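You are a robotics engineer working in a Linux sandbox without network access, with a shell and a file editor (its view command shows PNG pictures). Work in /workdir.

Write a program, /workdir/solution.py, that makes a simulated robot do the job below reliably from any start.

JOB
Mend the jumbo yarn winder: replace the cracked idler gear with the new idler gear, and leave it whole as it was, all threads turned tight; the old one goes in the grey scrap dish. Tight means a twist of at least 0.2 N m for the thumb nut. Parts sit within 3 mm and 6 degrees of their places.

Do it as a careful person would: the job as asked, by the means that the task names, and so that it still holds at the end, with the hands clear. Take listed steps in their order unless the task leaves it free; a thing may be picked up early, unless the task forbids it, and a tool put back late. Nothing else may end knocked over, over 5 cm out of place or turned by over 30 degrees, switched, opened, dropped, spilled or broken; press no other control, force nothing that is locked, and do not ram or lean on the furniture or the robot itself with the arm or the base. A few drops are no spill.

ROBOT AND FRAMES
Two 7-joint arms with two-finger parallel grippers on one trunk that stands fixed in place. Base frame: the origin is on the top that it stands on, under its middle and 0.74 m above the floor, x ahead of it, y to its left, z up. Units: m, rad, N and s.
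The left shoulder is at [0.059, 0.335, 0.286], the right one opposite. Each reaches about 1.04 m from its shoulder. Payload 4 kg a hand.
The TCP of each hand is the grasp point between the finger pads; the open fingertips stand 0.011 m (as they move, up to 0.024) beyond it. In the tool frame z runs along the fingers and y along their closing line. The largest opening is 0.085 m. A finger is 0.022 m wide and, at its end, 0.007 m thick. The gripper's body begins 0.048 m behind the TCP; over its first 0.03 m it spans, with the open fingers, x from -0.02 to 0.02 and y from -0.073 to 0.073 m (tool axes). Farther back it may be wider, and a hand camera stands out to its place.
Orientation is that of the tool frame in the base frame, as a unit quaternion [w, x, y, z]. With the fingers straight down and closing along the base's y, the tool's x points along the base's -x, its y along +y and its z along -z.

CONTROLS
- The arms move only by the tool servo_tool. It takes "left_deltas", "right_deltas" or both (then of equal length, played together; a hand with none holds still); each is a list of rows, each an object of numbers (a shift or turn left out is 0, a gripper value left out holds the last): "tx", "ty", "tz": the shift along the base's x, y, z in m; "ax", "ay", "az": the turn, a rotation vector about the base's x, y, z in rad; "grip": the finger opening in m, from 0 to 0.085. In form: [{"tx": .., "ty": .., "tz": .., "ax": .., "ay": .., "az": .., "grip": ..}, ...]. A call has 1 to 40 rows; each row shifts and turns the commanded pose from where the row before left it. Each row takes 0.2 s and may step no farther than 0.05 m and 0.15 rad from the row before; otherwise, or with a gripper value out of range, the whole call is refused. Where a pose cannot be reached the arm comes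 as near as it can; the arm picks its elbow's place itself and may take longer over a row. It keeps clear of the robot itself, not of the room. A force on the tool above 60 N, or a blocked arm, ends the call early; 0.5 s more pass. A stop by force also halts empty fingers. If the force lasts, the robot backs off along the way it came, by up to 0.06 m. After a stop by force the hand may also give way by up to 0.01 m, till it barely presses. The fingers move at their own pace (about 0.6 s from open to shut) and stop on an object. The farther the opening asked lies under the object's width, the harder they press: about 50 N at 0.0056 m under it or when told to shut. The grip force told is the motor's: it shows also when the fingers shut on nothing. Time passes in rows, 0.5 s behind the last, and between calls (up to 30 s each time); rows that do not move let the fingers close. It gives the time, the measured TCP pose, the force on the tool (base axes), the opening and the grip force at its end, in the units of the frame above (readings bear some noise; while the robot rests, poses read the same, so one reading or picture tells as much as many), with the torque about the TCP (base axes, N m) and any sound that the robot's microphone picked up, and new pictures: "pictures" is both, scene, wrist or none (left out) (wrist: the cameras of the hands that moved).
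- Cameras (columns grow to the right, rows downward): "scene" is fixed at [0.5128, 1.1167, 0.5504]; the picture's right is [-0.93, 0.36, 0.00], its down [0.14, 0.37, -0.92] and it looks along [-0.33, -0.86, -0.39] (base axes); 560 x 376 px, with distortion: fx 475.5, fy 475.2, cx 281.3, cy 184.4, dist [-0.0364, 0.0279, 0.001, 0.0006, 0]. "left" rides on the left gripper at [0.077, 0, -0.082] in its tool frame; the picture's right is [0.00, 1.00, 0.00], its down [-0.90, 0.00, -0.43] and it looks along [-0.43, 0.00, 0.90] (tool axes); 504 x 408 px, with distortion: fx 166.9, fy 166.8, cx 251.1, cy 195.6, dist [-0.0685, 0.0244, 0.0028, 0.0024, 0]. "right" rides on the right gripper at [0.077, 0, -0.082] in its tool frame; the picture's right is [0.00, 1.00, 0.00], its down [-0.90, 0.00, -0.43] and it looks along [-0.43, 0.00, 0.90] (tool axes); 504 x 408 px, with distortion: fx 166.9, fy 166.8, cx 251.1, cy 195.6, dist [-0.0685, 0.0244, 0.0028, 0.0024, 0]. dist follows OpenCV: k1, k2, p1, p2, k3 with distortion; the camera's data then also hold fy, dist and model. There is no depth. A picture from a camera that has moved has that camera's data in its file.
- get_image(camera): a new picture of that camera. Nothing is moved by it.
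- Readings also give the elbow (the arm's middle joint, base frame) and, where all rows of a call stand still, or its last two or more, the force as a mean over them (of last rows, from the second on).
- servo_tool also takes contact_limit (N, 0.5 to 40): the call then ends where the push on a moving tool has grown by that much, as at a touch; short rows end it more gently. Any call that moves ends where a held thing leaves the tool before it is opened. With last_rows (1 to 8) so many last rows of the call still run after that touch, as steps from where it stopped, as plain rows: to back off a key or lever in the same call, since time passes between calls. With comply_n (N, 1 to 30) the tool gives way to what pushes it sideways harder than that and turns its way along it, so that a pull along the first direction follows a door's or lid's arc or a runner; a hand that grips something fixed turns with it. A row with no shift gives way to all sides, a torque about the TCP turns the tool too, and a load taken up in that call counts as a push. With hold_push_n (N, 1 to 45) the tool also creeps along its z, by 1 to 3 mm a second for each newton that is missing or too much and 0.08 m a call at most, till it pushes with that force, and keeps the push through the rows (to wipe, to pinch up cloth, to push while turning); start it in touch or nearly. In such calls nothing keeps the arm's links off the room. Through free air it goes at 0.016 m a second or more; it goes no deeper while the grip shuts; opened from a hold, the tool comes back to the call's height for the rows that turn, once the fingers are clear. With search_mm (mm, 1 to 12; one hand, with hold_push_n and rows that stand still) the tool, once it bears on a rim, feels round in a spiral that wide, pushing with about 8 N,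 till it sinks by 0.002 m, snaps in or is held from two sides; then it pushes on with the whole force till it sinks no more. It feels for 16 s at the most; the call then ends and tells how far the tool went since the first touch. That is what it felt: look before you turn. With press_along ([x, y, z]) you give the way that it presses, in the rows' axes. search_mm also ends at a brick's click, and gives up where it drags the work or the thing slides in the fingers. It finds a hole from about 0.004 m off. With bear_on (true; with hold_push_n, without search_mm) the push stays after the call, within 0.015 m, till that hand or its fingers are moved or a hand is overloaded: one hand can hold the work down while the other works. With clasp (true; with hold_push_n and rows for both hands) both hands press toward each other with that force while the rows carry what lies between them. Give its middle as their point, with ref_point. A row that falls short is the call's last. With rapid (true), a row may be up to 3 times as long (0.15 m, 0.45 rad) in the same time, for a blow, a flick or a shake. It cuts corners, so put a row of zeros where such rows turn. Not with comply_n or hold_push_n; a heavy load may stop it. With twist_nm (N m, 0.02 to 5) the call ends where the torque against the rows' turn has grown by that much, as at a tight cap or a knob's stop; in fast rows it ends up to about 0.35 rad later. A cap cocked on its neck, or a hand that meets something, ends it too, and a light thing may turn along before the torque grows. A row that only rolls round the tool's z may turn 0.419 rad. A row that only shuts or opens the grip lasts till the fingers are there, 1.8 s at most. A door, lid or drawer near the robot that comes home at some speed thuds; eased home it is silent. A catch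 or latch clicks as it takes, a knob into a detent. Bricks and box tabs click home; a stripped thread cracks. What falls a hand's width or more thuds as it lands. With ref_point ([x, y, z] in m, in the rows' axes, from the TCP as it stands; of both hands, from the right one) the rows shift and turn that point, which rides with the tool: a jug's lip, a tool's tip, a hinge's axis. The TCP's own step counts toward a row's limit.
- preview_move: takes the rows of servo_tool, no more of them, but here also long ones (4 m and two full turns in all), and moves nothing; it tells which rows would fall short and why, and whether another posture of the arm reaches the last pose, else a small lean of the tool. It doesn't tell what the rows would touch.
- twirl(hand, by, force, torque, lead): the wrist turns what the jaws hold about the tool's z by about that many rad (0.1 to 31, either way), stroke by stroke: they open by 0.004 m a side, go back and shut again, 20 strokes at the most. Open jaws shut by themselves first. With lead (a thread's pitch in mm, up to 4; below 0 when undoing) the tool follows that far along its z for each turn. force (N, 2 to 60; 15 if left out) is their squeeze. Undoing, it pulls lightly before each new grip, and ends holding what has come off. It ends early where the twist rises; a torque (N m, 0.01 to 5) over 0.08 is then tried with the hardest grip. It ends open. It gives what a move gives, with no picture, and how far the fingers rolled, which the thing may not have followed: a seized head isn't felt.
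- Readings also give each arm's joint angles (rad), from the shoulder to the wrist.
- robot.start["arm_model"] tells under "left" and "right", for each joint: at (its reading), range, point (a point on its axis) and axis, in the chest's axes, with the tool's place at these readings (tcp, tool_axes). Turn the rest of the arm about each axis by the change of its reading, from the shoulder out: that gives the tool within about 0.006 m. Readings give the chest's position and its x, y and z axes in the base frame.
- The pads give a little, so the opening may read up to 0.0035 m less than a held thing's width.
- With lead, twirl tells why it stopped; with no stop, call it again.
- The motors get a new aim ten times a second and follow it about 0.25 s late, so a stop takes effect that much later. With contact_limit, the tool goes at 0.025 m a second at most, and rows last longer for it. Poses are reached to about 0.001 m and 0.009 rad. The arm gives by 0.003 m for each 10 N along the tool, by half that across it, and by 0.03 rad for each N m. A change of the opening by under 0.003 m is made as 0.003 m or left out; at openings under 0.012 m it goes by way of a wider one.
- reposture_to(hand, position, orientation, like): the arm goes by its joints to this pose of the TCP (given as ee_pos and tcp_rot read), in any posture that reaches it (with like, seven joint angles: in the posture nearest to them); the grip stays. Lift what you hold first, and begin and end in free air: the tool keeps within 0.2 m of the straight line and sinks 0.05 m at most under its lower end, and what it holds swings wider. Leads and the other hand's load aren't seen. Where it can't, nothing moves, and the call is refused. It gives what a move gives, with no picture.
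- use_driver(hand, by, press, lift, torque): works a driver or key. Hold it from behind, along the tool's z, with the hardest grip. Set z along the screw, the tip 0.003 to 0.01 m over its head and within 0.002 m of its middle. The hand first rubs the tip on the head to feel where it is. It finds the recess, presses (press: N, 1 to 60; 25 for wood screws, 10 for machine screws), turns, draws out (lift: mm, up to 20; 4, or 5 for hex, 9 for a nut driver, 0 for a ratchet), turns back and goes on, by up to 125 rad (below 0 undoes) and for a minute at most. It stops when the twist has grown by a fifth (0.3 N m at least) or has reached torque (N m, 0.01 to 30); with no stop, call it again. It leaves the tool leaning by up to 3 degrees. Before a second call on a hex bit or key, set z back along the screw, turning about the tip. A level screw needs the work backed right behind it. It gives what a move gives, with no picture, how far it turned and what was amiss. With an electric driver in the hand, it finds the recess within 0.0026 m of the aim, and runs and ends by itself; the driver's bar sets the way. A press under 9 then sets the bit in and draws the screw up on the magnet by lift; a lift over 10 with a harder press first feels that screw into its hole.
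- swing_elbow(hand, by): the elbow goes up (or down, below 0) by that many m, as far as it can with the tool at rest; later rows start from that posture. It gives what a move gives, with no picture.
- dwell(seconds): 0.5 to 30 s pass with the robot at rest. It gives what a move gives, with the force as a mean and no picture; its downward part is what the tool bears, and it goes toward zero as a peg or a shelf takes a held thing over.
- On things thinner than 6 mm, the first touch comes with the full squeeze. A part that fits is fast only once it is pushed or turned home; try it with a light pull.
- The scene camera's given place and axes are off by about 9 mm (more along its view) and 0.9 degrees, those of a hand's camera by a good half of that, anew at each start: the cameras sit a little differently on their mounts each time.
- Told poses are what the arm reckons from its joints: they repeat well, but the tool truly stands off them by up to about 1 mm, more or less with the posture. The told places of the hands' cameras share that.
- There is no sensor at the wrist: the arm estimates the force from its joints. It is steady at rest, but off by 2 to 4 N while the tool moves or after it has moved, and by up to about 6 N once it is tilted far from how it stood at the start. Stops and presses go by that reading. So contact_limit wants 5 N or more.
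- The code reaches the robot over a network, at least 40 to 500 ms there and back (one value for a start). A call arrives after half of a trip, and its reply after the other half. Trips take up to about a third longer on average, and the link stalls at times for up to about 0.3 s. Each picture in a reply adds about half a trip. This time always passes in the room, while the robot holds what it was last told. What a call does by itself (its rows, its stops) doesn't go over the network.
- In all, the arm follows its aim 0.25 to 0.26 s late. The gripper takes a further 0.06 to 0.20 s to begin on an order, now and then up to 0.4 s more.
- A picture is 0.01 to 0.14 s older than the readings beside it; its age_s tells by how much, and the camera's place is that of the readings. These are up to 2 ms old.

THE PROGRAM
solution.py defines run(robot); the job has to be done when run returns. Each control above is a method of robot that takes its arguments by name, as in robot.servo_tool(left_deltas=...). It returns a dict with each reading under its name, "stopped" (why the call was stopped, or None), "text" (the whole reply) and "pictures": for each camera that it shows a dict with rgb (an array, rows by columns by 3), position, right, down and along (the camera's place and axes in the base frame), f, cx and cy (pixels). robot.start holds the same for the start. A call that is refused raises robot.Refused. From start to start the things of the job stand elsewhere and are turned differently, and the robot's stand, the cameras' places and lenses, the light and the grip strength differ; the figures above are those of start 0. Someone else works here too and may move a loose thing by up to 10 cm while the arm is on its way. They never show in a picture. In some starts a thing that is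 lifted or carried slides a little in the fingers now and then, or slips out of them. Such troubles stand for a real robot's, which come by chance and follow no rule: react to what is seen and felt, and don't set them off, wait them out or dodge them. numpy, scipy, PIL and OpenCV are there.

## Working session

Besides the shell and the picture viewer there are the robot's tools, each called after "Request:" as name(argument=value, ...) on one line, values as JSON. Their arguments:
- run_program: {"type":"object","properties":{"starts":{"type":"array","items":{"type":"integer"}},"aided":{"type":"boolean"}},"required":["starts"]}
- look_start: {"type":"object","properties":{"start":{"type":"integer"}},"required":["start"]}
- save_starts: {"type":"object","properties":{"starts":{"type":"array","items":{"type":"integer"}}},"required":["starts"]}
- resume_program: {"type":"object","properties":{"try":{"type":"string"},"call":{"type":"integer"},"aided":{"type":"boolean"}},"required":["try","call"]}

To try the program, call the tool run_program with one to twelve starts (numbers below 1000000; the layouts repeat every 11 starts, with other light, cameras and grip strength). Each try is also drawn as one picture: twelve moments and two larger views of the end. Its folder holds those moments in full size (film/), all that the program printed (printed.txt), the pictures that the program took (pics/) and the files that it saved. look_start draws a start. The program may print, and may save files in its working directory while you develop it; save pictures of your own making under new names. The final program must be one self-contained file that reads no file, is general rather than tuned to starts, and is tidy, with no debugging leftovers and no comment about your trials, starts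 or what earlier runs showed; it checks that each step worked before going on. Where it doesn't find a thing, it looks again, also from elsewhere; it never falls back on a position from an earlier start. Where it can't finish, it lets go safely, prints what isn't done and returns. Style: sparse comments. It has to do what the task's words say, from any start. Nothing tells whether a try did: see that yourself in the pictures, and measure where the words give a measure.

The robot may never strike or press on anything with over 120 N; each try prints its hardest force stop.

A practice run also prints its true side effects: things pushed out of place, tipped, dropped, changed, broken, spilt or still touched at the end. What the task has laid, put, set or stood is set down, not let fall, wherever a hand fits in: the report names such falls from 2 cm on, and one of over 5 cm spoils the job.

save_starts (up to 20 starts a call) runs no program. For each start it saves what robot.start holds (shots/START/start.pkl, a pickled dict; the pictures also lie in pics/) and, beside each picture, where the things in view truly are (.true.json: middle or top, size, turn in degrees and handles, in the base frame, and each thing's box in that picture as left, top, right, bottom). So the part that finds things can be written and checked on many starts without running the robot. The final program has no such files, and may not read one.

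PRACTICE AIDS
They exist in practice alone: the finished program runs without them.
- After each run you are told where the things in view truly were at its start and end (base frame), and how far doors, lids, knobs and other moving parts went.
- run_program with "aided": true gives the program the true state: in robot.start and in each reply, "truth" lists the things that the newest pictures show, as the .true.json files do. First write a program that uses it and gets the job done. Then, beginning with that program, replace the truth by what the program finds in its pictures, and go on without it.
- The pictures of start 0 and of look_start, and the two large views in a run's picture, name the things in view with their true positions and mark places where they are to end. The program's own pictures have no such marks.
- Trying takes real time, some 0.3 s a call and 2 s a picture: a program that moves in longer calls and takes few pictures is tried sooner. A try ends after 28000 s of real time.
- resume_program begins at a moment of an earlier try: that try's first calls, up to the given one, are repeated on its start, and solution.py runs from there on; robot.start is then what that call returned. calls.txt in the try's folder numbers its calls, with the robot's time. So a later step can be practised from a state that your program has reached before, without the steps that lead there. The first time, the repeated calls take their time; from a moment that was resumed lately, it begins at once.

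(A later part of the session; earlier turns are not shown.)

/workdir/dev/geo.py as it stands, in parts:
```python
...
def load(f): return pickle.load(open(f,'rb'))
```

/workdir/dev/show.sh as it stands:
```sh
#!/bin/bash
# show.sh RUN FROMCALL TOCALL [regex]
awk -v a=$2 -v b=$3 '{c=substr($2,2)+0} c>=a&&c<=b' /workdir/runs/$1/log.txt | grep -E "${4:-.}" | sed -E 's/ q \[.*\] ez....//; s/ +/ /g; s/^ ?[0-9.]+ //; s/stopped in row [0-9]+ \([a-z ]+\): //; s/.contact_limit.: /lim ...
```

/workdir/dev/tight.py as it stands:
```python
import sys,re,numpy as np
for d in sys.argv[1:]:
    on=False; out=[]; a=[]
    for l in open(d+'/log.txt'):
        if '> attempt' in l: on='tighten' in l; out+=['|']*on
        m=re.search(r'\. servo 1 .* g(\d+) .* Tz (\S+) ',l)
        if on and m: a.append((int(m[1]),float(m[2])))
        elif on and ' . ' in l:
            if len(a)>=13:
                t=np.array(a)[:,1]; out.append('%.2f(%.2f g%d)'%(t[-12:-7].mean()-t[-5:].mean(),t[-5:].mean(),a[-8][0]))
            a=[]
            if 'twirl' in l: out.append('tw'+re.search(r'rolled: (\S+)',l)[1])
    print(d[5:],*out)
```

Request:
run_program(starts=[48213,77105,130492,251877,318650,402311,559034,613729,704468,826593,915270,990817], aided=true)

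```text
start 48213: the program ran to its end; ended at 1106 s after 539 calls; force stops 0; side effects: none; picture: runs/072_start48213/film.png
truly, at the start (base frame, m): crank wheel middle [0.22, 0.45, 0.054], turned 90.0 degrees; idler gear middle [0.165, 0.298, 0.014], turned -140.0 degrees; gear bridge middle [0.22, 0.561, 0.055], turned 90.0 degrees; winding head middle [0.22, 0.584, 0.125], turned 108.0 degrees; axle cap middle [0.22, 0.45, 0.051], turned 90.0 degrees; thumb nut middle [0.27, 0.537, 0.068], turned 90.0 degrees; thumb nut middle [0.17, 0.537, 0.068], turned 90.0 degrees; cracked idler gear middle [0.218, 0.537, 0.035], turned 90.0 degrees; grey scrap dish top [0.22, 0.16, 0.003], turned 90.0 degrees
truly, at the end (base frame, m): crank wheel middle [0.22, 0.45, 0.054], turned 90.0 degrees; idler gear middle [0.22, 0.537, 0.035], turned 146.0 degrees; gear bridge middle [0.221, 0.561, 0.055], turned 90.0 degrees; winding head middle [0.22, 0.584, 0.125], turned 107.0 degrees; thumb nut middle [0.27, 0.537, 0.068], turned -165.0 degrees; thumb nut middle [0.17, 0.537, 0.068], turned 171.0 degrees; cracked idler gear middle [0.22, 0.159, 0.018], turned 76.0 degrees; grey scrap dish top [0.22, 0.16, 0.003], turned 90.0 degrees; grey scrap dish middle [0.22, 0.16, 0.011], turned 90.0 degrees; folded orange t-shirt middle [0.204, -0.143, 0.052], turned 90.0 degrees; folded orange t-shirt middle [0.202, -0.15, 0.031], turned 91.0 degrees; folded orange t-shirt middle [0.214, -0.144, 0.01], turned 89.0 degrees; winder leaflet middle [-0.19, 0.371, 0.133], turned 86.0 degrees
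t 1105.0 looks 87

start 77105: the program ran to its end; ended at 991 s after 484 calls; force stops 0; side effects: none; picture: runs/072_start77105/film.png
truly, at the start (base frame, m): crank wheel middle [0.22, 0.45, 0.054], turned 90.0 degrees; idler gear middle [0.306, 0.287, 0.014], turned 43.0 degrees; gear bridge middle [0.22, 0.561, 0.055], turned 90.0 degrees; winding head middle [0.22, 0.584, 0.125], turned 108.0 degrees; axle cap middle [0.22, 0.45, 0.051], turned 90.0 degrees; thumb nut middle [0.27, 0.537, 0.068], turned 90.0 degrees; thumb nut middle [0.17, 0.537, 0.068], turned 90.0 degrees; cracked idler gear middle [0.218, 0.537, 0.035], turned 90.0 degrees; grey scrap dish top [0.172, 0.227, 0.003], turned -93.0 degrees
truly, at the end (base frame, m): crank wheel middle [0.22, 0.45, 0.054], turned 90.0 degrees; idler gear middle [0.22, 0.537, 0.035], turned -48.0 degrees; gear bridge middle [0.22, 0.561, 0.055], turned 90.0 degrees; winding head middle [0.22, 0.584, 0.125], turned 106.0 degrees; axle cap middle [0.22, 0.45, 0.051], turned 90.0 degrees; thumb nut middle [0.27, 0.537, 0.068], turned -146.0 degrees; thumb nut middle [0.17, 0.537, 0.068], turned 60.0 degrees; cracked idler gear middle [0.173, 0.225, 0.018], turned 84.0 degrees; grey scrap dish top [0.172, 0.227, 0.003], turned -93.0 degrees; grey scrap dish middle [0.172, 0.227, 0.011], turned -93.0 degrees; winder leaflet middle [-0.159, 0.457, 0.133], turned 81.0 degrees; folded orange t-shirt middle [0.204, -0.143, 0.052], turned 90.0 degrees; folded orange t-shirt middle [0.202, -0.15, 0.031], turned 91.0 degrees; folded orange t-shirt middle [0.214, -0.144, 0.01], turned 89.0 degrees
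t 989.6 looks 58

start 130492: the program ran to its end; ended at 910 s after 409 calls; force stops 0; side effects: none; picture: runs/072_start130492/film.png
truly, at the start (base frame, m): crank wheel middle [0.47, 0.1, 0.054], turned 90.0 degrees; spindle gear middle [0.47, 0.233, 0.05], turned 108.0 degrees; idler gear middle [0.363, -0.069, 0.014], turned -135.0 degrees; gear bridge middle [0.47, 0.211, 0.055], turned 90.0 degrees; winding head middle [0.47, 0.234, 0.125], turned 108.0 degrees; axle cap middle [0.47, 0.1, 0.051], turned 90.0 degrees; thumb nut middle [0.52, 0.187, 0.068], turned 90.0 degrees; thumb nut middle [0.42, 0.187, 0.068], turned 90.0 degrees; cracked idler gear middle [0.468, 0.187, 0.035], turned 90.0 degrees; grey scrap dish top [0.47, -0.19, 0.003], turned 90.0 degrees; winder leaflet middle [0.177, -0.051, 0.133], turned 85.0 degrees; grey scrap dish middle [0.47, -0.19, 0.011], turned 90.0 degrees
truly, at the end (base frame, m): crank wheel middle [0.47, 0.1, 0.054], turned 90.0 degrees; idler gear middle [0.47, 0.187, 0.035], turned 173.0 degrees; gear bridge middle [0.47, 0.211, 0.055], turned 90.0 degrees; winding head middle [0.47, 0.234, 0.125], turned 108.0 degrees; axle cap middle [0.47, 0.1, 0.051], turned 90.0 degrees; thumb nut middle [0.52, 0.187, 0.068], turned -135.0 degrees; thumb nut middle [0.42, 0.187, 0.068], turned 159.0 degrees; cracked idler gear middle [0.469, -0.19, 0.018], turned 71.0 degrees; grey scrap dish top [0.47, -0.19, 0.003], turned 90.0 degrees; grey scrap dish middle [0.47, -0.19, 0.011], turned 90.0 degrees; winder leaflet middle [0.177, -0.051, 0.133], turned 85.0 degrees; folded orange t-shirt middle [0.454, -0.493, 0.052], turned 90.0 degrees; folded orange t-shirt middle [0.452, -0.5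, 0.031], turned 91.0 degrees; folded orange t-shirt middle [0.464, -0.494, 0.01], turned 89.0 degrees
t 910.1 looks 58

start 251877: the program ran to its end; ended at 1025 s after 461 calls; force stops 0; side effects: none; picture: runs/072_start251877/film.png
truly, at the start (base frame, m): crank wheel middle [0.47, 0.1, 0.054], turned 90.0 degrees; spindle gear middle [0.47, 0.233, 0.05], turned 108.0 degrees; idler gear middle [0.363, -0.069, 0.014], turned -135.0 degrees; gear bridge middle [0.47, 0.211, 0.055], turned 90.0 degrees; winding head middle [0.47, 0.234, 0.125], turned 108.0 degrees; axle cap middle [0.47, 0.1, 0.051], turned 90.0 degrees; thumb nut middle [0.52, 0.187, 0.068], turned 90.0 degrees; thumb nut middle [0.42, 0.187, 0.068], turned 90.0 degrees; cracked idler gear middle [0.468, 0.187, 0.035], turned 90.0 degrees; grey scrap dish top [0.47, -0.19, 0.003], turned 90.0 degrees; grey scrap dish middle [0.47, -0.19, 0.011], turned 90.0 degrees; winder leaflet middle [0.177, -0.051, 0.133], turned 85.0 degrees
truly, at the end (base frame, m): crank wheel middle [0.47, 0.1, 0.054], turned 90.0 degrees; idler gear middle [0.47, 0.187, 0.035], turned 174.0 degrees; gear bridge middle [0.471, 0.211, 0.055], turned 90.0 degrees; winding head middle [0.47, 0.234, 0.125], turned 105.0 degrees; axle cap middle [0.47, 0.1, 0.051], turned 90.0 degrees; thumb nut middle [0.52, 0.187, 0.068], turned -140.0 degrees; thumb nut middle [0.42, 0.187, 0.068], turned 56.0 degrees; cracked idler gear middle [0.469, -0.189, 0.018], turned 71.0 degrees; grey scrap dish top [0.47, -0.19, 0.003], turned 90.0 degrees; grey scrap dish middle [0.47, -0.19, 0.011], turned 90.0 degrees; winder leaflet middle [0.177, -0.051, 0.133], turned 85.0 degrees; folded orange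 t-shirt middle [0.454, -0.493, 0.052], turned 90.0 degrees; folded orange t-shirt middle [0.452, -0.5, 0.031], turned 91.0 degrees; folded orange t-shirt middle [0.464, -0.494, 0.01], turned 89.0 degrees
t 1022.5 looks 66

start 318650: the program ran to its end; ended at 872 s after 418 calls; force stops 0; side effects: none; picture: runs/072_start318650/film.png
truly, at the start (base frame, m): crank wheel middle [0.22, 0.45, 0.054], turned 90.0 degrees; idler gear middle [0.332, 0.287, 0.014], turned -119.0 degrees; gear bridge middle [0.22, 0.561, 0.055], turned 90.0 degrees; winding head middle [0.22, 0.584, 0.125], turned 108.0 degrees; axle cap middle [0.22, 0.45, 0.051], turned 90.0 degrees; thumb nut middle [0.27, 0.537, 0.068], turned 90.0 degrees; thumb nut middle [0.17, 0.537, 0.068], turned 90.0 degrees; cracked idler gear middle [0.218, 0.537, 0.035], turned 90.0 degrees; grey scrap dish top [0.202, 0.264, 0.003], turned 173.0 degrees
truly, at the end (base frame, m): crank wheel middle [0.22, 0.45, 0.054], turned 90.0 degrees; idler gear middle [0.22, 0.537, 0.035], turned 146.0 degrees; gear bridge middle [0.22, 0.561, 0.055], turned 90.0 degrees; winding head middle [0.22, 0.584, 0.125], turned 106.0 degrees; axle cap middle [0.22, 0.45, 0.051], turned 90.0 degrees; thumb nut middle [0.27, 0.537, 0.068], turned -147.0 degrees; thumb nut middle [0.17, 0.537, 0.068], turned -153.0 degrees; cracked idler gear middle [0.204, 0.263, 0.018], turned 99.0 degrees; grey scrap dish top [0.202, 0.264, 0.003], turned 173.0 degrees; grey scrap dish middle [0.202, 0.264, 0.011], turned 173.0 degrees; winder leaflet middle [-0.139, 0.387, 0.133], turned 95.0 degrees; folded orange t-shirt middle [0.204, -0.143, 0.052], turned 90.0 degrees
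t 870.5 looks 58

start 402311: the program ran to its end; ended at 1292 s after 529 calls; force stops 0; side effects: none; picture: runs/072_start402311/film.png
truly, at the start (base frame, m): crank wheel middle [0.22, 0.45, 0.054], turned 90.0 degrees; idler gear middle [0.165, 0.276, 0.014], turned -75.0 degrees; gear bridge middle [0.22, 0.561, 0.055], turned 90.0 degrees; winding head middle [0.22, 0.584, 0.125], turned 108.0 degrees; axle cap middle [0.22, 0.45, 0.051], turned 90.0 degrees; thumb nut middle [0.27, 0.537, 0.068], turned 90.0 degrees; thumb nut middle [0.17, 0.537, 0.068], turned 90.0 degrees; cracked idler gear middle [0.218, 0.537, 0.035], turned 90.0 degrees; grey scrap dish top [0.22, 0.16, 0.003], turned 90.0 degrees
truly, at the end (base frame, m): crank wheel middle [0.22, 0.45, 0.054], turned 90.0 degrees; idler gear middle [0.22, 0.536, 0.035], turned -159.0 degrees; gear bridge middle [0.219, 0.561, 0.055], turned 90.0 degrees; winding head middle [0.22, 0.584, 0.125], turned 107.0 degrees; axle cap middle [0.22, 0.45, 0.051], turned 90.0 degrees; thumb nut middle [0.27, 0.537, 0.068], turned 63.0 degrees; thumb nut middle [0.17, 0.537, 0.068], turned 176.0 degrees; cracked idler gear middle [0.219, 0.16, 0.018], turned 77.0 degrees; grey scrap dish top [0.22, 0.16, 0.003], turned 90.0 degrees; grey scrap dish middle [0.22, 0.16, 0.011], turned 90.0 degrees; folded orange t-shirt middle [0.204, -0.143, 0.052], turned 90.0 degrees; folded orange t-shirt middle [0.202, -0.15, 0.031], turned 91.0 degrees; folded orange t-shirt middle [0.214, -0.144, 0.01], turned 89.0 degrees
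t 1288.6 looks 90

start 559034: the program ran to its end; ended at 1074 s after 469 calls; force stops 0; side effects: none; picture: runs/072_start559034/film.png
truly, at the start (base frame, m): crank wheel middle [0.47, 0.1, 0.054], turned 90.0 degrees; spindle gear middle [0.47, 0.233, 0.05], turned 108.0 degrees; idler gear middle [0.353, -0.029, 0.014], turned 66.0 degrees; gear bridge middle [0.47, 0.211, 0.055], turned 90.0 degrees; winding head middle [0.47, 0.234, 0.125], turned 108.0 degrees; axle cap middle [0.47, 0.1, 0.051], turned 90.0 degrees; thumb nut middle [0.52, 0.187, 0.068], turned 90.0 degrees; thumb nut middle [0.42, 0.187, 0.068], turned 90.0 degrees; cracked idler gear middle [0.468, 0.187, 0.035], turned 90.0 degrees; grey scrap dish top [0.47, -0.19, 0.003], turned 90.0 degrees; winder leaflet middle [0.159, -0.019, 0.133], turned 90.0 degrees
truly, at the end (base frame, m): crank wheel middle [0.47, 0.1, 0.054], turned 90.0 degrees; idler gear middle [0.471, 0.187, 0.035], turned 35.0 degrees; gear bridge middle [0.47, 0.211, 0.055], turned 90.0 degrees; winding head middle [0.47, 0.234, 0.125], turned 108.0 degrees; axle cap middle [0.47, 0.1, 0.051], turned 90.0 degrees; thumb nut middle [0.52, 0.187, 0.068], turned -138.0 degrees; thumb nut middle [0.42, 0.187, 0.068], turned -165.0 degrees; cracked idler gear middle [0.469, -0.188, 0.018], turned 71.0 degrees; grey scrap dish top [0.47, -0.19, 0.003], turned 90.0 degrees; grey scrap dish middle [0.47, -0.19, 0.011], turned 90.0 degrees; winder leaflet middle [0.159, -0.019, 0.133], turned 90.0 degrees; folded orange t-shirt middle [0.454, -0.493, 0.052], turned 90.0 degrees; folded orange t-shirt middle [0.452, -0.5, 0.031], turned 91.0 degrees; folded orange t-shirt middle [0.464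, -0.494, 0.01], turned 89.0 degrees
t 1072.2 looks 76

start 613729: the program ran to its end; ended at 855 s after 418 calls; force stops 0; side effects: none; picture: runs/072_start613729/film.png
truly, at the start (base frame, m): crank wheel middle [0.22, 0.45, 0.054], turned 90.0 degrees; spindle gear middle [0.22, 0.583, 0.05], turned 108.0 degrees; idler gear middle [0.307, 0.287, 0.014], turned 43.0 degrees; gear bridge middle [0.22, 0.561, 0.055], turned 90.0 degrees; winding head middle [0.22, 0.584, 0.125], turned 108.0 degrees; axle cap middle [0.22, 0.45, 0.051], turned 90.0 degrees; thumb nut middle [0.27, 0.537, 0.068], turned 90.0 degrees; thumb nut middle [0.17, 0.537, 0.068], turned 90.0 degrees; cracked idler gear middle [0.218, 0.537, 0.035], turned 90.0 degrees; grey scrap dish top [0.172, 0.227, 0.003], turned -93.0 degrees; folded orange t-shirt middle [0.204, -0.143, 0.052], turned 90.0 degrees; folded orange t-shirt middle [0.202, -0.15, 0.031], turned 91.0 degrees; folded orange t-shirt middle [0.214, -0.144, 0.01], turned 89.0 degrees
truly, at the end (base frame, m): crank wheel middle [0.22, 0.45, 0.054], turned 90.0 degrees; spindle gear middle [0.22, 0.583, 0.05], turned 108.0 degrees; idler gear middle [0.22, 0.536, 0.035], turned -50.0 degrees; gear bridge middle [0.22, 0.561, 0.055], turned 90.0 degrees; winding head middle [0.22, 0.584, 0.125], turned 109.0 degrees; axle cap middle [0.22, 0.45, 0.051], turned 90.0 degrees; thumb nut middle [0.27, 0.537, 0.068], turned -147.0 degrees; thumb nut middle [0.17, 0.537, 0.068], turned 162.0 degrees; cracked idler gear middle [0.172, 0.226, 0.018], turned 82.0 degrees; grey scrap dish top [0.172, 0.227, 0.003], turned -93.0 degrees; grey scrap dish middle [0.172, 0.227, 0.011], turned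 -93.0 degrees; winder leaflet middle [-0.159, 0.457, 0.133], turned 81.0 degrees; folded orange t-shirt middle [0.204, -0.143, 0.052], turned 90.0 degrees; folded orange t-shirt middle [0.202, -0.15, 0.031], turned 91.0 degrees; folded orange t-shirt middle [0.214, -0.144, 0.01], turned 89.0 degrees
t 853.5 looks 58

start 704468: the program ran to its end; ended at 1058 s after 506 calls; force stops 1, the hardest at 60 N; side effects: none; picture: runs/072_start704468/film.png
truly, at the start (base frame, m): crank wheel middle [0.22, 0.45, 0.054], turned 90.0 degrees; spindle gear middle [0.22, 0.583, 0.05], turned 108.0 degrees; idler gear middle [0.307, 0.287, 0.014], turned 43.0 degrees; gear bridge middle [0.22, 0.561, 0.055], turned 90.0 degrees; winding head middle [0.22, 0.584, 0.125], turned 108.0 degrees; axle cap middle [0.22, 0.45, 0.051], turned 90.0 degrees; thumb nut middle [0.27, 0.537, 0.068], turned 90.0 degrees; thumb nut middle [0.17, 0.537, 0.068], turned 90.0 degrees; cracked idler gear middle [0.218, 0.537, 0.035], turned 90.0 degrees; grey scrap dish top [0.172, 0.227, 0.003], turned -93.0 degrees; folded orange t-shirt middle [0.204, -0.143, 0.052], turned 90.0 degrees
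truly, at the end (base frame, m): crank wheel middle [0.22, 0.45, 0.054], turned 90.0 degrees; spindle gear middle [0.22, 0.583, 0.05], turned 102.0 degrees; idler gear middle [0.22, 0.537, 0.035], turned -46.0 degrees; gear bridge middle [0.22, 0.561, 0.055], turned 90.0 degrees; winding head middle [0.22, 0.584, 0.125], turned 102.0 degrees; axle cap middle [0.22, 0.45, 0.051], turned 90.0 degrees; thumb nut middle [0.27, 0.537, 0.068], turned 120.0 degrees; thumb nut middle [0.17, 0.537, 0.068], turned -152.0 degrees; cracked idler gear middle [0.173, 0.226, 0.018], turned 79.0 degrees; grey scrap dish top [0.172, 0.227, 0.003], turned -93.0 degrees; grey scrap dish middle [0.172, 0.227, 0.011], turned -93.0 degrees; winder leaflet middle [-0.159, 0.457, 0.133], turned 81.0 degrees; folded orange t-shirt middle [0.204, -0.143, 0.052], turned 90.0 degrees; folded orange t-shirt middle [0.202, -0.15, 0.031], turned 91.0 degrees; folded orange t-shirt middle [0.214, -0.144, 0.01], turned 89.0 degrees
t 1056.5 looks 75

start 826593: the program ran to its end; ended at 853 s after 417 calls; force stops 0; side effects: none; picture: runs/072_start826593/film.png
truly, at the start (base frame, m): crank wheel middle [0.22, 0.45, 0.054], turned 90.0 degrees; spindle gear middle [0.22, 0.583, 0.05], turned 108.0 degrees; idler gear middle [0.291, 0.29, 0.014], turned -136.0 degrees; gear bridge middle [0.22, 0.561, 0.055], turned 90.0 degrees; winding head middle [0.22, 0.584, 0.125], turned 108.0 degrees; axle cap middle [0.22, 0.45, 0.051], turned 90.0 degrees; thumb nut middle [0.27, 0.537, 0.068], turned 90.0 degrees; thumb nut middle [0.17, 0.537, 0.068], turned 90.0 degrees; cracked idler gear middle [0.218, 0.537, 0.035], turned 90.0 degrees; grey scrap dish top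 [0.22, 0.16, 0.003], turned 90.0 degrees; folded orange t-shirt middle [0.204, -0.143, 0.052], turned 90.0 degrees; grey scrap dish middle [0.22, 0.16, 0.011], turned 90.0 degrees; folded orange t-shirt middle [0.202, -0.15, 0.031], turned 91.0 degrees
truly, at the end (base frame, m): crank wheel middle [0.22, 0.45, 0.054], turned 90.0 degrees; spindle gear middle [0.22, 0.583, 0.05], turned 106.0 degrees; idler gear middle [0.22, 0.537, 0.035], turned 145.0 degrees; gear bridge middle [0.22, 0.561, 0.055], turned 90.0 degrees; winding head middle [0.22, 0.584, 0.125], turned 106.0 degrees; thumb nut middle [0.27, 0.537, 0.068], turned -145.0 degrees; thumb nut middle [0.17, 0.537, 0.068], turned 5.0 degrees; cracked idler gear middle [0.219, 0.161, 0.018], turned 76.0 degrees; grey scrap dish top [0.22, 0.16, 0.003], turned 90.0 degrees; grey scrap dish middle [0.22, 0.16, 0.011], turned 90.0 degrees; folded orange t-shirt middle [0.204, -0.143, 0.052], turned 90.0 degrees; folded orange t-shirt middle [0.202, -0.15, 0.031], turned 91.0 degrees; folded orange t-shirt middle [0.214, -0.144, 0.01], turned 89.0 degrees; winder leaflet middle [-0.155, 0.395, 0.133], turned 97.0 degrees
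t 851.7 looks 58

start 915270: the program ran to its end; ended at 918 s after 442 calls; force stops 0; side effects: none; picture: runs/072_start915270/film.png
truly, at the start (base frame, m): crank wheel middle [0.22, 0.45, 0.054], turned 90.0 degrees; idler gear middle [0.352, 0.373, 0.014], turned 50.0 degrees; gear bridge middle [0.22, 0.561, 0.055], turned 90.0 degrees; winding head middle [0.22, 0.584, 0.125], turned 108.0 degrees; axle cap middle [0.22, 0.45, 0.051], turned 90.0 degrees; thumb nut middle [0.27, 0.537, 0.068], turned 90.0 degrees; thumb nut middle [0.17, 0.537, 0.068], turned 90.0 degrees; cracked idler gear middle [0.218, 0.537, 0.035], turned 90.0 degrees; grey scrap dish top [0.274, 0.214, 0.003], turned -145.0 degrees
truly, at the end (base frame, m): crank wheel middle [0.22, 0.45, 0.054], turned 90.0 degrees; idler gear middle [0.22, 0.536, 0.035], turned -48.0 degrees; gear bridge middle [0.22, 0.561, 0.055], turned 90.0 degrees; winding head middle [0.22, 0.584, 0.125], turned 108.0 degrees; axle cap middle [0.22, 0.45, 0.051], turned 90.0 degrees; thumb nut middle [0.27, 0.537, 0.068], turned 95.0 degrees; thumb nut middle [0.17, 0.537, 0.068], turned -132.0 degrees; cracked idler gear middle [0.273, 0.214, 0.018], turned 95.0 degrees; grey scrap dish top [0.274, 0.214, 0.003], turned -145.0 degrees; grey scrap dish middle [0.274, 0.214, 0.011], turned -145.0 degrees; folded orange t-shirt middle [0.204, -0.143, 0.052], turned 90.0 degrees; folded orange t-shirt middle [0.202, -0.15, 0.031], turned 91.0 degrees; folded orange t-shirt middle [0.214, -0.144, 0.01], turned 89.0 degrees; winder leaflet middle [-0.151, 0.438, 0.133], turned 99.0 degrees
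t 916.8 looks 67

start 990817: the program ran to its end; ended at 953 s after 436 calls; force stops 0; side effects: none; picture: runs/072_start990817/film.png
truly, at the start (base frame, m): crank wheel middle [0.47, 0.1, 0.054], turned 90.0 degrees; spindle gear middle [0.47, 0.233, 0.05], turned 108.0 degrees; idler gear middle [0.353, -0.029, 0.014], turned 66.0 degrees; gear bridge middle [0.47, 0.211, 0.055], turned 90.0 degrees; winding head middle [0.47, 0.234, 0.125], turned 108.0 degrees; axle cap middle [0.47, 0.1, 0.051], turned 90.0 degrees; thumb nut middle [0.52, 0.187, 0.068], turned 90.0 degrees; thumb nut middle [0.42, 0.187, 0.068], turned 90.0 degrees; cracked idler gear middle [0.468, 0.187, 0.035], turned 90.0 degrees; grey scrap dish top [0.47, -0.19, 0.003], turned 90.0 degrees; winder leaflet middle [0.159, -0.019, 0.133], turned 90.0 degrees; grey scrap dish middle [0.47, -0.19, 0.011], turned 90.0 degrees
truly, at the end (base frame, m): crank wheel middle [0.47, 0.1, 0.054], turned 90.0 degrees; idler gear middle [0.471, 0.187, 0.035], turned 35.0 degrees; gear bridge middle [0.471, 0.211, 0.055], turned 90.0 degrees; winding head middle [0.471, 0.233, 0.125], turned 106.0 degrees; thumb nut middle [0.52, 0.187, 0.068], turned -138.0 degrees; thumb nut middle [0.42, 0.187, 0.068], turned -165.0 degrees; cracked idler gear middle [0.469, -0.19, 0.018], turned 71.0 degrees; grey scrap dish top [0.47, -0.19, 0.003], turned 90.0 degrees; grey scrap dish middle [0.47, -0.19, 0.011], turned 90.0 degrees; winder leaflet middle [0.159, -0.019, 0.133], turned 90.0 degrees; folded orange t-shirt middle [0.454, -0.493, 0.052], turned 90.0 degrees; folded orange t-shirt middle [0.452, -0.5, 0.031], turned 91.0 degrees; folded orange t-shirt middle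 [0.464, -0.494, 0.01], turned 89.0 degrees
t 950.5 looks 66
```

```bash
cd /workdir; dev/py dev/rec2.py runs/072*; dev/py dev/tight.py runs/072* | tail -14; grep -l leant runs/072*/log.txt; grep -h "Stopped" runs/072*/printed.txt
```

```text
== 072_start130492 
== 072_start251877 retry | slid | c413!! aim_at_seat Anew() | slid
== 072_start318650 
== 072_start402311 c198!! fetch Anew() | slid | c310!! aim_at_seat Anew() | slid | 
  c325 SLIP (132.5 548.7 106.3 y-154.2 t0.2) | c326!! gets_to Anew() | plan L40 P140 W27 >105 | slid | c368!! park Anew()
== 072_start48213 slid | c184!! set_down Anew() | c238!! fetch Anew() | slid | slid | c280!! aim_at_seat Anew() | slid | slid | c492!! aim_at_seat Anew() | slid
== 072_start559034 c378!! confirm Anew() | plan L10 P10 W29 >0 | c423!! fetch Anew()
== 072_start613729 
== 072_start704468 slid | c166!! ease Anew() | slid | retry | c271!! confirm Anew()
== 072_start77105 
== 072_start826593 slid
== 072_start915270 slid | c229!! confirm Anew()
== 072_start990817 slid | c29!! check_hold Anew() | slid | retry | retry | slid | c296!! aim_at_seat Anew() | slid
072_start130492 | 0.31(0.12 g37) | 0.25(0.13 g37)
072_start251877 | 0.18(0.11 g48) 0.34(0.04 g48) | 0.38(0.11 g48)
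072_start318650 | 0.32(0.07 g50) | 0.30(0.08 g50)
072_start402311 | 0.29(-0.03 g42) | 0.31(-0.14 g42)
072_start48213 | 0.15(0.14 g46) 0.42(0.01 g47) | 0.29(0.10 g46)
072_start559034 | 0.43(0.04 g38) | 0.39(-0.00 g39)
072_start613729 | 0.36(-0.01 g44) | 0.28(0.00 g44)
072_start704468 | 0.32(-0.06 g43) | 0.19(-0.09 g43) 0.30(-0.07 g43)
072_start77105 | 0.16(0.16 g49) 0.14(0.16 g49) 0.15(0.21 g50) 0.29(0.12 g50) | 0.27(0.04 g50)
072_start826593 | 0.27(-0.07 g37) | 0.27(-0.04 g37)
072_start915270 | 0.27(0.09 g45) | 0.33(0.07 g45)
072_start990817 | 0.31(0.17 g43) | 0.33(0.16 g43)
```

```bash
cd /workdir && W=210 dev/show.sh 072_start704468 158 168 | grep -v "check_hold\|> ease\|< ease"; grep -n "hardest" runs/072_start704468/log.txt | head -1 | cut -c1-500
```

```text
c158 . servo 14 (219.8 568.0 140.0 y-89.7 t0.1) w43.6 g0 F [-1.2, 0.6, 0.5] Tz -0.02 
c159 . servo 1 (219.9 568.1 140.0 y-89.6 t0.1) w43.6 g0 F [-1.3, 0.3, 0.5] Tz -0.01 
c159 < gets_to True 
c159 > confirm gear bridge 
c160 look 20 (220.3 568.0 140.0 y-89.6 t0.2)
c160 > is_there gear bridge [v20] 
c160 fit gear bridge [v20] (219.9 537.1 50.0 y90.3 t0.0) -> (219.9 537.0 49.9 y90.3 t0.0) share 0.93 TRUE d=[-0.3 0.2 0.1] y90 t0 
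c160 < is_there True 
c160 > keep_track v20 gear bridge 
c160 fit winding head [v20] (71.8 587.0 -0.1 y125.4 t0.0) -> (72.2 586.0 -0.2 y124.5 t0.0) share 0.92 TRUE d=[-0.4 -0.2 -0.7] y124 t0 
c161 . servo 1 (219.9 567.3 115.0 y-89.7 t0.4) w43.6 g0 F [-0.7, 0.5, 0.7] Tz -0.05 
c162 . servo 10 {lim8} (219.4 567.7 75.0 y-89.6 t0.3) w43.6 g0 F [-0.1, 0.8, 1.1] Tz -0.12 
c163 . servo 1 (219.4 567.6 75.0 y-89.6 t0.2) w29.9 g43 F [0.2, 1.2, 0.5] Tz -0.1 
c163 > take_hold gear bridge (31.0 -0.0 25.5 y180.0 t0.0) 
c164 look 21 (219.4 568.0 75.1 y-89.6 t0.2)
c164 fit gear bridge [v21] (219.5 536.9 49.7 y90.4 t0.2) -> (219.3 537.0 50.2 y90.6 t0.4) share 0.95 TRUE d=[0. 0.3 0.3] y91 t0 
c164 > comes_free gear bridge 
c165 . servo 12 {lim20} (219.4 565.7 83.7 y-89.8 t0.5) w0.0 g33 F [-0.3, -4.2, 3.4] Tz -0.1 stops so far: 1, the hardest at 60 N | the force on the tool passed its limit at 60 N (the readings are from after the
c166 . servo 1 (219.4 565.6 83.7 y-89.8 t0.7) w36.0 g0 F [-1.1, 0.6, 0.6] Tz -0.01 stops so far: 1, the hardest at 60 N
c166 !! ease Anew()
c166 !! comes_free Anew()
c166 !! pick Anew()
c166 !! put_aside Anew()
c166 > attempt recover 
c166 # step 6 call 166
c166 > recover 
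c166 > rise 0.25 
c167 . servo 8 (220.3 567.2 249.3 y-89.7 t0.3) w36.0 g0 F [-0.1, -0.5, -1.4] Tz -0.07 stops so far: 1, the hardest at 60 N
c167 > is_on_seat gear bridge 
c167 > look_round (219.9 537.1 50.0 y90.3 t0.0) 0.1702 0 0.09 
c167 > look_down [0.2199 0.5371 0.05 ] 0.1702 -2.35 0.09 
c167 > gets_to (221.5 524.2 170.2 y-83.1 t0.0) 0.085 
c167 > rise 0.36 
c168 . servo 8 (219.9 567.1 360.4 y-89.7 t0.3) w36.0 g0 F [-0.2, 1.1, -1.1] Tz -0.04 stops so far: 1, the hardest at 60 N
515: 379.2 c165           . servo 12 {'contact_limit': 20} (219.4 565.7 83.7 y-89.8 t0.5) w0.0 g33 F [-0.3, -4.2, 3.4] Tz -0.1 q [-1.62, 0.54, -0.86, 2.31, 0.74, 0.61, 1.76] ez0.65 stops so far: 1, the hardest at 60 N | stopped in row 4 (left hand): the force on the tool passed its limit at 60 N (the readings are from after the stop); the commanded pose is now the measured one
```

```bash
cd /workdir && grep -n "# step\|> attempt" runs/072_start77105/log.txt | grep attempt | cut -c1-70 | tail -9; cat dev/tight.py
```

```text
543: 380.7 c169 > attempt scrap 
638: 413.2 c188 > attempt fit_gear 
720: 454.4 c208 > attempt fit_bridge 
787: 490.8 c226 > attempt screw_on thumb nut 
898: 612.8 c280 > attempt screw_on thumb nut 
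1008: 736.3 c333 > attempt tighten thumb nut 
1143: 880.9 c421 > attempt tighten thumb nut 
1179: 915.9 c443 > attempt fit_head 
1263: 954.3 c464 > attempt inspect 
import sys,re,numpy as np
for d in sys.argv[1:]:
    on=False; out=[]; a=[]
    for l in open(d+'/log.txt'):
        if '> attempt' in l: on='tighten' in l; out+=['|']*on
        m=re.search(r'\. servo 1 .* g(\d+) .* Tz (\S+) ',l)
        if on and m: a.append((int(m[1]),float(m[2])))
        elif on and ' . ' in l:
            if len(a)>=13:
                t=np.array(a)[:,1]; out.append('%.2f(%.2f g%d)'%(t[-12:-7].mean()-t[-5:].mean(),t[-5:].mean(),a[-8][0]))
            a=[]
            if 'twirl' in l: out.append('tw'+re.search(r'rolled: (\S+)',l)[1])
    print(d[5:],*out)
```

```bash
cd /workdir && W=110 dev/show.sh 072_start77105 333 421 '\. servo' | awk '{printf "%s %s %s %s %s | ", $1,$7,$8,$(NF-6),$NF; if (NR%4==0) print ""}' | cut -c1-200; echo; W=150 dev/show.sh 072_start77105 288 304 '\. servo|fit thumb'
```

```text
c333 117.8 y-82.9 g0 0.09 | c334 359.9 y-82.8 g0 -0.04 | c336 276.1 y-2.1 g0 0.18 | c337 170.3 y92.4 g0 0.15 | 
c338 117.0 y132.5 g0 0.24 | c339 537.7 87.6 g0 0.21 | c340 87.7 y132.5 g50 0.21 | c341 86.7 y-10.4 g50 0.38 | 
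c342 86.5 y-13.7 g50 0.35 | c343 86.4 y-17.1 g50 0.34 | c344 86.4 y-20.9 g50 0.09 | c345 86.6 y-24.1 g50 0.19 | 
c346 86.8 y-27.1 g50 0.4 | c347 87.0 y-30.4 g49 0.59 | c348 87.2 y-31.5 g0 0.19 | c349 87.3 y-34.7 g0 0.15 | 
c350 87.4 y-38.4 g0 0.15 | c351 87.3 y-41.4 g0 0.08 | c352 87.3 y-45.0 g0 0.14 | c353 87.3 y-48.6 g0 0.14 | 
c354 87.2 y-52.0 g0 0.29 | c355 117.2 y-52.0 g0 0.13 | c356 361.1 y-52.0 g0 0.04 | c358 261.6 y30.0 g0 0.04 | 
c359 136.1 y125.7 g0 0.24 | c360 118.5 y132.2 g0 0.21 | c361 537.6 87.8 g0 0.27 | c362 88.0 y132.4 g50 0.18 | 
c363 88.7 y-10.2 g50 0.37 | c364 88.6 y-13.9 g50 0.43 | c365 88.5 y-17.1 g50 0.4 | c366 88.4 y-20.7 g49 0.23 | 
c367 88.5 y-24.1 g50 0.16 | c368 88.6 y-27.2 g50 0.24 | c369 88.5 y-30.4 g49 0.47 | c370 88.5 y-31.3 g0 0.01 | 
c371 88.4 y-34.7 g0 0.02 | c372 88.4 y-38.1 g0 0.12 | c373 88.5 y-41.8 g0 0.18 | c374 88.5 y-44.9 g0 0.22 | 
c375 88.4 y-48.5 g0 0.17 | c376 88.4 y-51.8 g0 0.09 | c377 118.4 y-52.0 g0 0.05 | c378 360.0 y-52.0 g0 0.08 | 
c380 260.8 y30.1 g0 0.15 | c381 134.8 y125.5 g0 0.32 | c382 117.4 y132.4 g0 0.31 | c383 536.8 88.0 g0 0.13 | 
c384 88.1 y132.4 g50 0.15 | c385 89.0 y-10.3 g49 0.34 | c386 88.9 y-13.8 g50 0.4 | c387 88.9 y-17.2 g50 0.41 | 
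c388 88.8 y-20.9 g50 0.34 | c389 88.8 y-24.3 g50 0.17 | c390 88.7 y-27.4 g50 0.35 | c391 88.7 y-30.6 g50 0.49 | 
c392 88.6 y-31.2 g0 0.11 | c393 88.4 y-34.8 g0 0.23 | c394 88.5 y-38.1 g0 0.21 | c395 88.6 y-41.7 g0 0.2 | 
c396 88.5 y-45.2 g0 0.26 | c397 88.6 y-48.8 g0 0.24 | c398 88.6 y-52.1 g0 0.12 | c399 118.1 y-52.0 g0 0.04 | 
c400 359.7 y-52.0 g0 0.13 | c402 260.3 y29.9 g0 0.12 | c403 135.2 y125.5 g0 0.24 | c404 117.8 y132.4 g0 0.14 | 
c405 537.3 87.7 g0 0.04 | c406 87.9 y132.8 g50 0.06 | c407 88.5 y-10.1 g50 0.49 | c408 88.4 y-13.7 g50 0.63 | 
c409 88.7 y-17.2 g50 0.53 | c410 88.6 y-20.7 g50 0.37 | c411 88.6 y-23.9 g50 0.34 | c412 88.6 y-27.7 g50 0.25 | 
c413 88.6 y-30.9 g50 0.52 | c414 88.6 y-31.4 g0 0.19 | c415 88.6 y-34.7 g0 0.14 | c416 88.6 y-38.2 g0 0.04 | 
c417 88.5 y-41.4 g0 0.07 | c418 88.6 y-44.8 g0 0.16 | c419 88.5 y-48.7 g0 0.16 | c420 88.5 y-51.8 g0 0.15 | 
c421 118.5 y-51.7 g0 -0.08 | 

c288 . servo 1 (89.1 689.5 27.6 y-164.0 t0.1) w26.4 g50 F [1.2, -1.0, 0.7] Tz 0.12 
c289 fit thumb nut [v43] (89.1 689.9 0.2 y16.0 t0.0) -> (89.6 690.1 0.2 y16.0 t0.1) share 0.87 TRUE d=[0.6 1.1 0.2] y-119 t0 
c290 . servo 4 {lim20} (88.8 689.9 37.3 y-164.0 t0.0) w26.4 g50 F [-0.2, -0.9, -1.6] Tz -0.01 
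c291 . servo 14 (169.6 537.5 105.8 y-156.0 t0.1) w26.4 g50 F [-0.3, -0.7, 1.3] Tz 0.11 
c292 fit thumb nut [v44] (170.0 537.9 78.5 y23.9 t0.1) -> (169.9 537.8 78.5 y23.9 t0.1) share 0.95 TRUE d=[-0.1 0.8 0.5] y-111 t0 
c292 fit thumb nut [v44] (170.1 537.8 82.1 y23.9 t18.0) -> (171.9 538.7 80.5 y23.9 t18.7) share 0.81 TRUE d=[-0.4 0.7 2.1] y-111 t0 
c293 . servo 4 (169.2 538.3 97.8 y-156.1 t0.1) w26.4 g50 F [0.4, -0.8, 1.0] Tz 0.17 
c294 . servo 9 {lim6} (169.5 537.6 95.6 y-156.0 t0.2) w26.9 g50 F [0.2, -1.4, 0.5] Tz 0.19 the force on the tool changed by as much as was asked; the 
c295 . servo 13 (170.7 537.0 94.0 y-82.5 t0.5) w26.9 g50 F [2.7, -7.9, -0.9] Tz -0.01 
c296 . servo 9 {lim7.5} (170.7 537.0 94.0 y-82.5 t0.4) w26.9 g50 F [1.9, -5.4, -0.5] Tz -0.05 the force on the tool changed by as much as was asked; t
c297 . servo 1 (170.7 537.0 94.0 y-82.5 t0.4) w36.4 g0 F [0.1, -1.4, -0.2] Tz -0.05 
c298 . servo 13 (169.7 537.8 94.1 y-155.8 t0.3) w36.4 g0 F [0.7, -0.3, 0.2] Tz 0.16 
c299 . servo 1 (168.9 538.8 93.1 y-155.9 t0.2) w36.4 g0 F [0.4, -1.1, 0.7] Tz 0.15 
c300 . servo 1 (169.3 537.0 93.2 y-156.1 t0.2) w26.9 g18 F [4.1, -3.1, 0.6] Tz 0.15 
c301 . servo 13 (170.2 537.4 92.7 y-82.6 t0.2) w26.9 g18 F [3.6, -5.7, 3.9] Tz 0.29 
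c302 . servo 1 (170.2 537.4 92.7 y-82.7 t0.2) w36.0 g0 F [1.3, 0.0, 0.6] Tz 0.28 
c303 . servo 13 (168.9 538.1 91.6 y-155.4 t0.4) w36.0 g0 F [0.1, 0.2, 0.5] Tz 0.08 
c304 . servo 1 (168.6 538.0 91.5 y-155.8 t0.3) w36.0 g0 F [0.0, 0.1, 0.4] Tz 0.08 
```

```bash
cd /workdir && cat > dev/_t.py <<'EOF'
import pickle,glob,os,numpy as np
for r in ('072_start704468',):
    prev=None; s=''
    for f in sorted(glob.glob('/workdir/runs/'+r+'/v*.pkl')):
        d=pickle.load(open(f,'rb'))
        y=[x['yaw'] for x in d['truth'] or [] if x['name']=='spindle gear']
        b=[np.degrees(np.arctan2(t[1][1,0],t[1][0,0])) for t in d['things'] if t[0]=='spindle']
        cur=(y[0] if y else prev and prev[0], round(b[0]) if b else None)
        if cur!=prev: s+=' %s[%s]:%s/%s'%(f[-7:-4],(d['held'] or '')[:7],*cur); prev=cur
    print(r,s)
EOF
dev/py dev/_t.py; W=190 dev/show.sh 072_start704468 168 200 'fit |< is_on|attempt|OFF|lim20|sight' | head -30
```

```text
072_start704468  000[]:108.0/None 004[]:108.0/108 006[]:108.0/109 014[thumb n]:108.0/105 022[]:103.0/105 027[gear br]:102.0/105 031[cracked]:103.0/105 037[]:103.0/103 064[]:103.0/104 067[]:102.0/104
c180 fit gear bridge [v22,v23,v24,v25] (219.4 536.6 49.5 y90.3 t0.0) -> (220.0 536.7 50.2 y89.9 t1.0) share 0.95 TRUE d=[0. 0. 0.] y90 t1 
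c180 < is_on_seat True 
c180 > attempt put_aside gear bridge 
c185 fit gear bridge [v26] (219.9 537.1 50.0 y90.3 t0.0) -> (219.9 537.1 50.0 y90.0 t0.0) share 0.95 TRUE d=[-0.1 0.3 0.3] y90 t1 
c185 fit winding head [v26] (71.8 587.0 -0.1 y125.4 t0.0) -> (71.6 586.3 -0.2 y124.3 t0.0) share 0.88 TRUE d=[-1. 0.2 -0.6] y124 t0 
c189 fit gear bridge [v27] (219.3 537.3 50.5 y89.8 t0.1) -> (219.0 536.6 50.4 y90.0 t0.0) share 0.96 TRUE d=[-1. -0.1 0.6] y90 t1 
c193 > sight 
c194 fit gear bridge [v28] (236.9 49.7 19.7 y78.2 t0.2) -> (236.9 49.7 19.7 y78.3 t0.3) share 0.97 TRUE d=[-0.2 0.4 0.9] y78 t0 
c194 fit gear bridge [v28] (236.9 49.7 19.7 y78.2 t0.2) -> (236.9 49.7 19.7 y78.3 t0.5) share 0.97 TRUE d=[-0.2 0.5 0.8] y78 t0 
c194 < sight v28 hold [31.7 0.3 25.7][ 0. 0. -0.]
c199 fit gear bridge [v29] (236.5 50.0 0.0 y78.3 t0.0) -> (237.0 50.4 -0.0 y78.5 t0.0) share 0.69 TRUE d=[-0.1 0.1 0.2] y78 t0 
c199 > attempt scrap 
```

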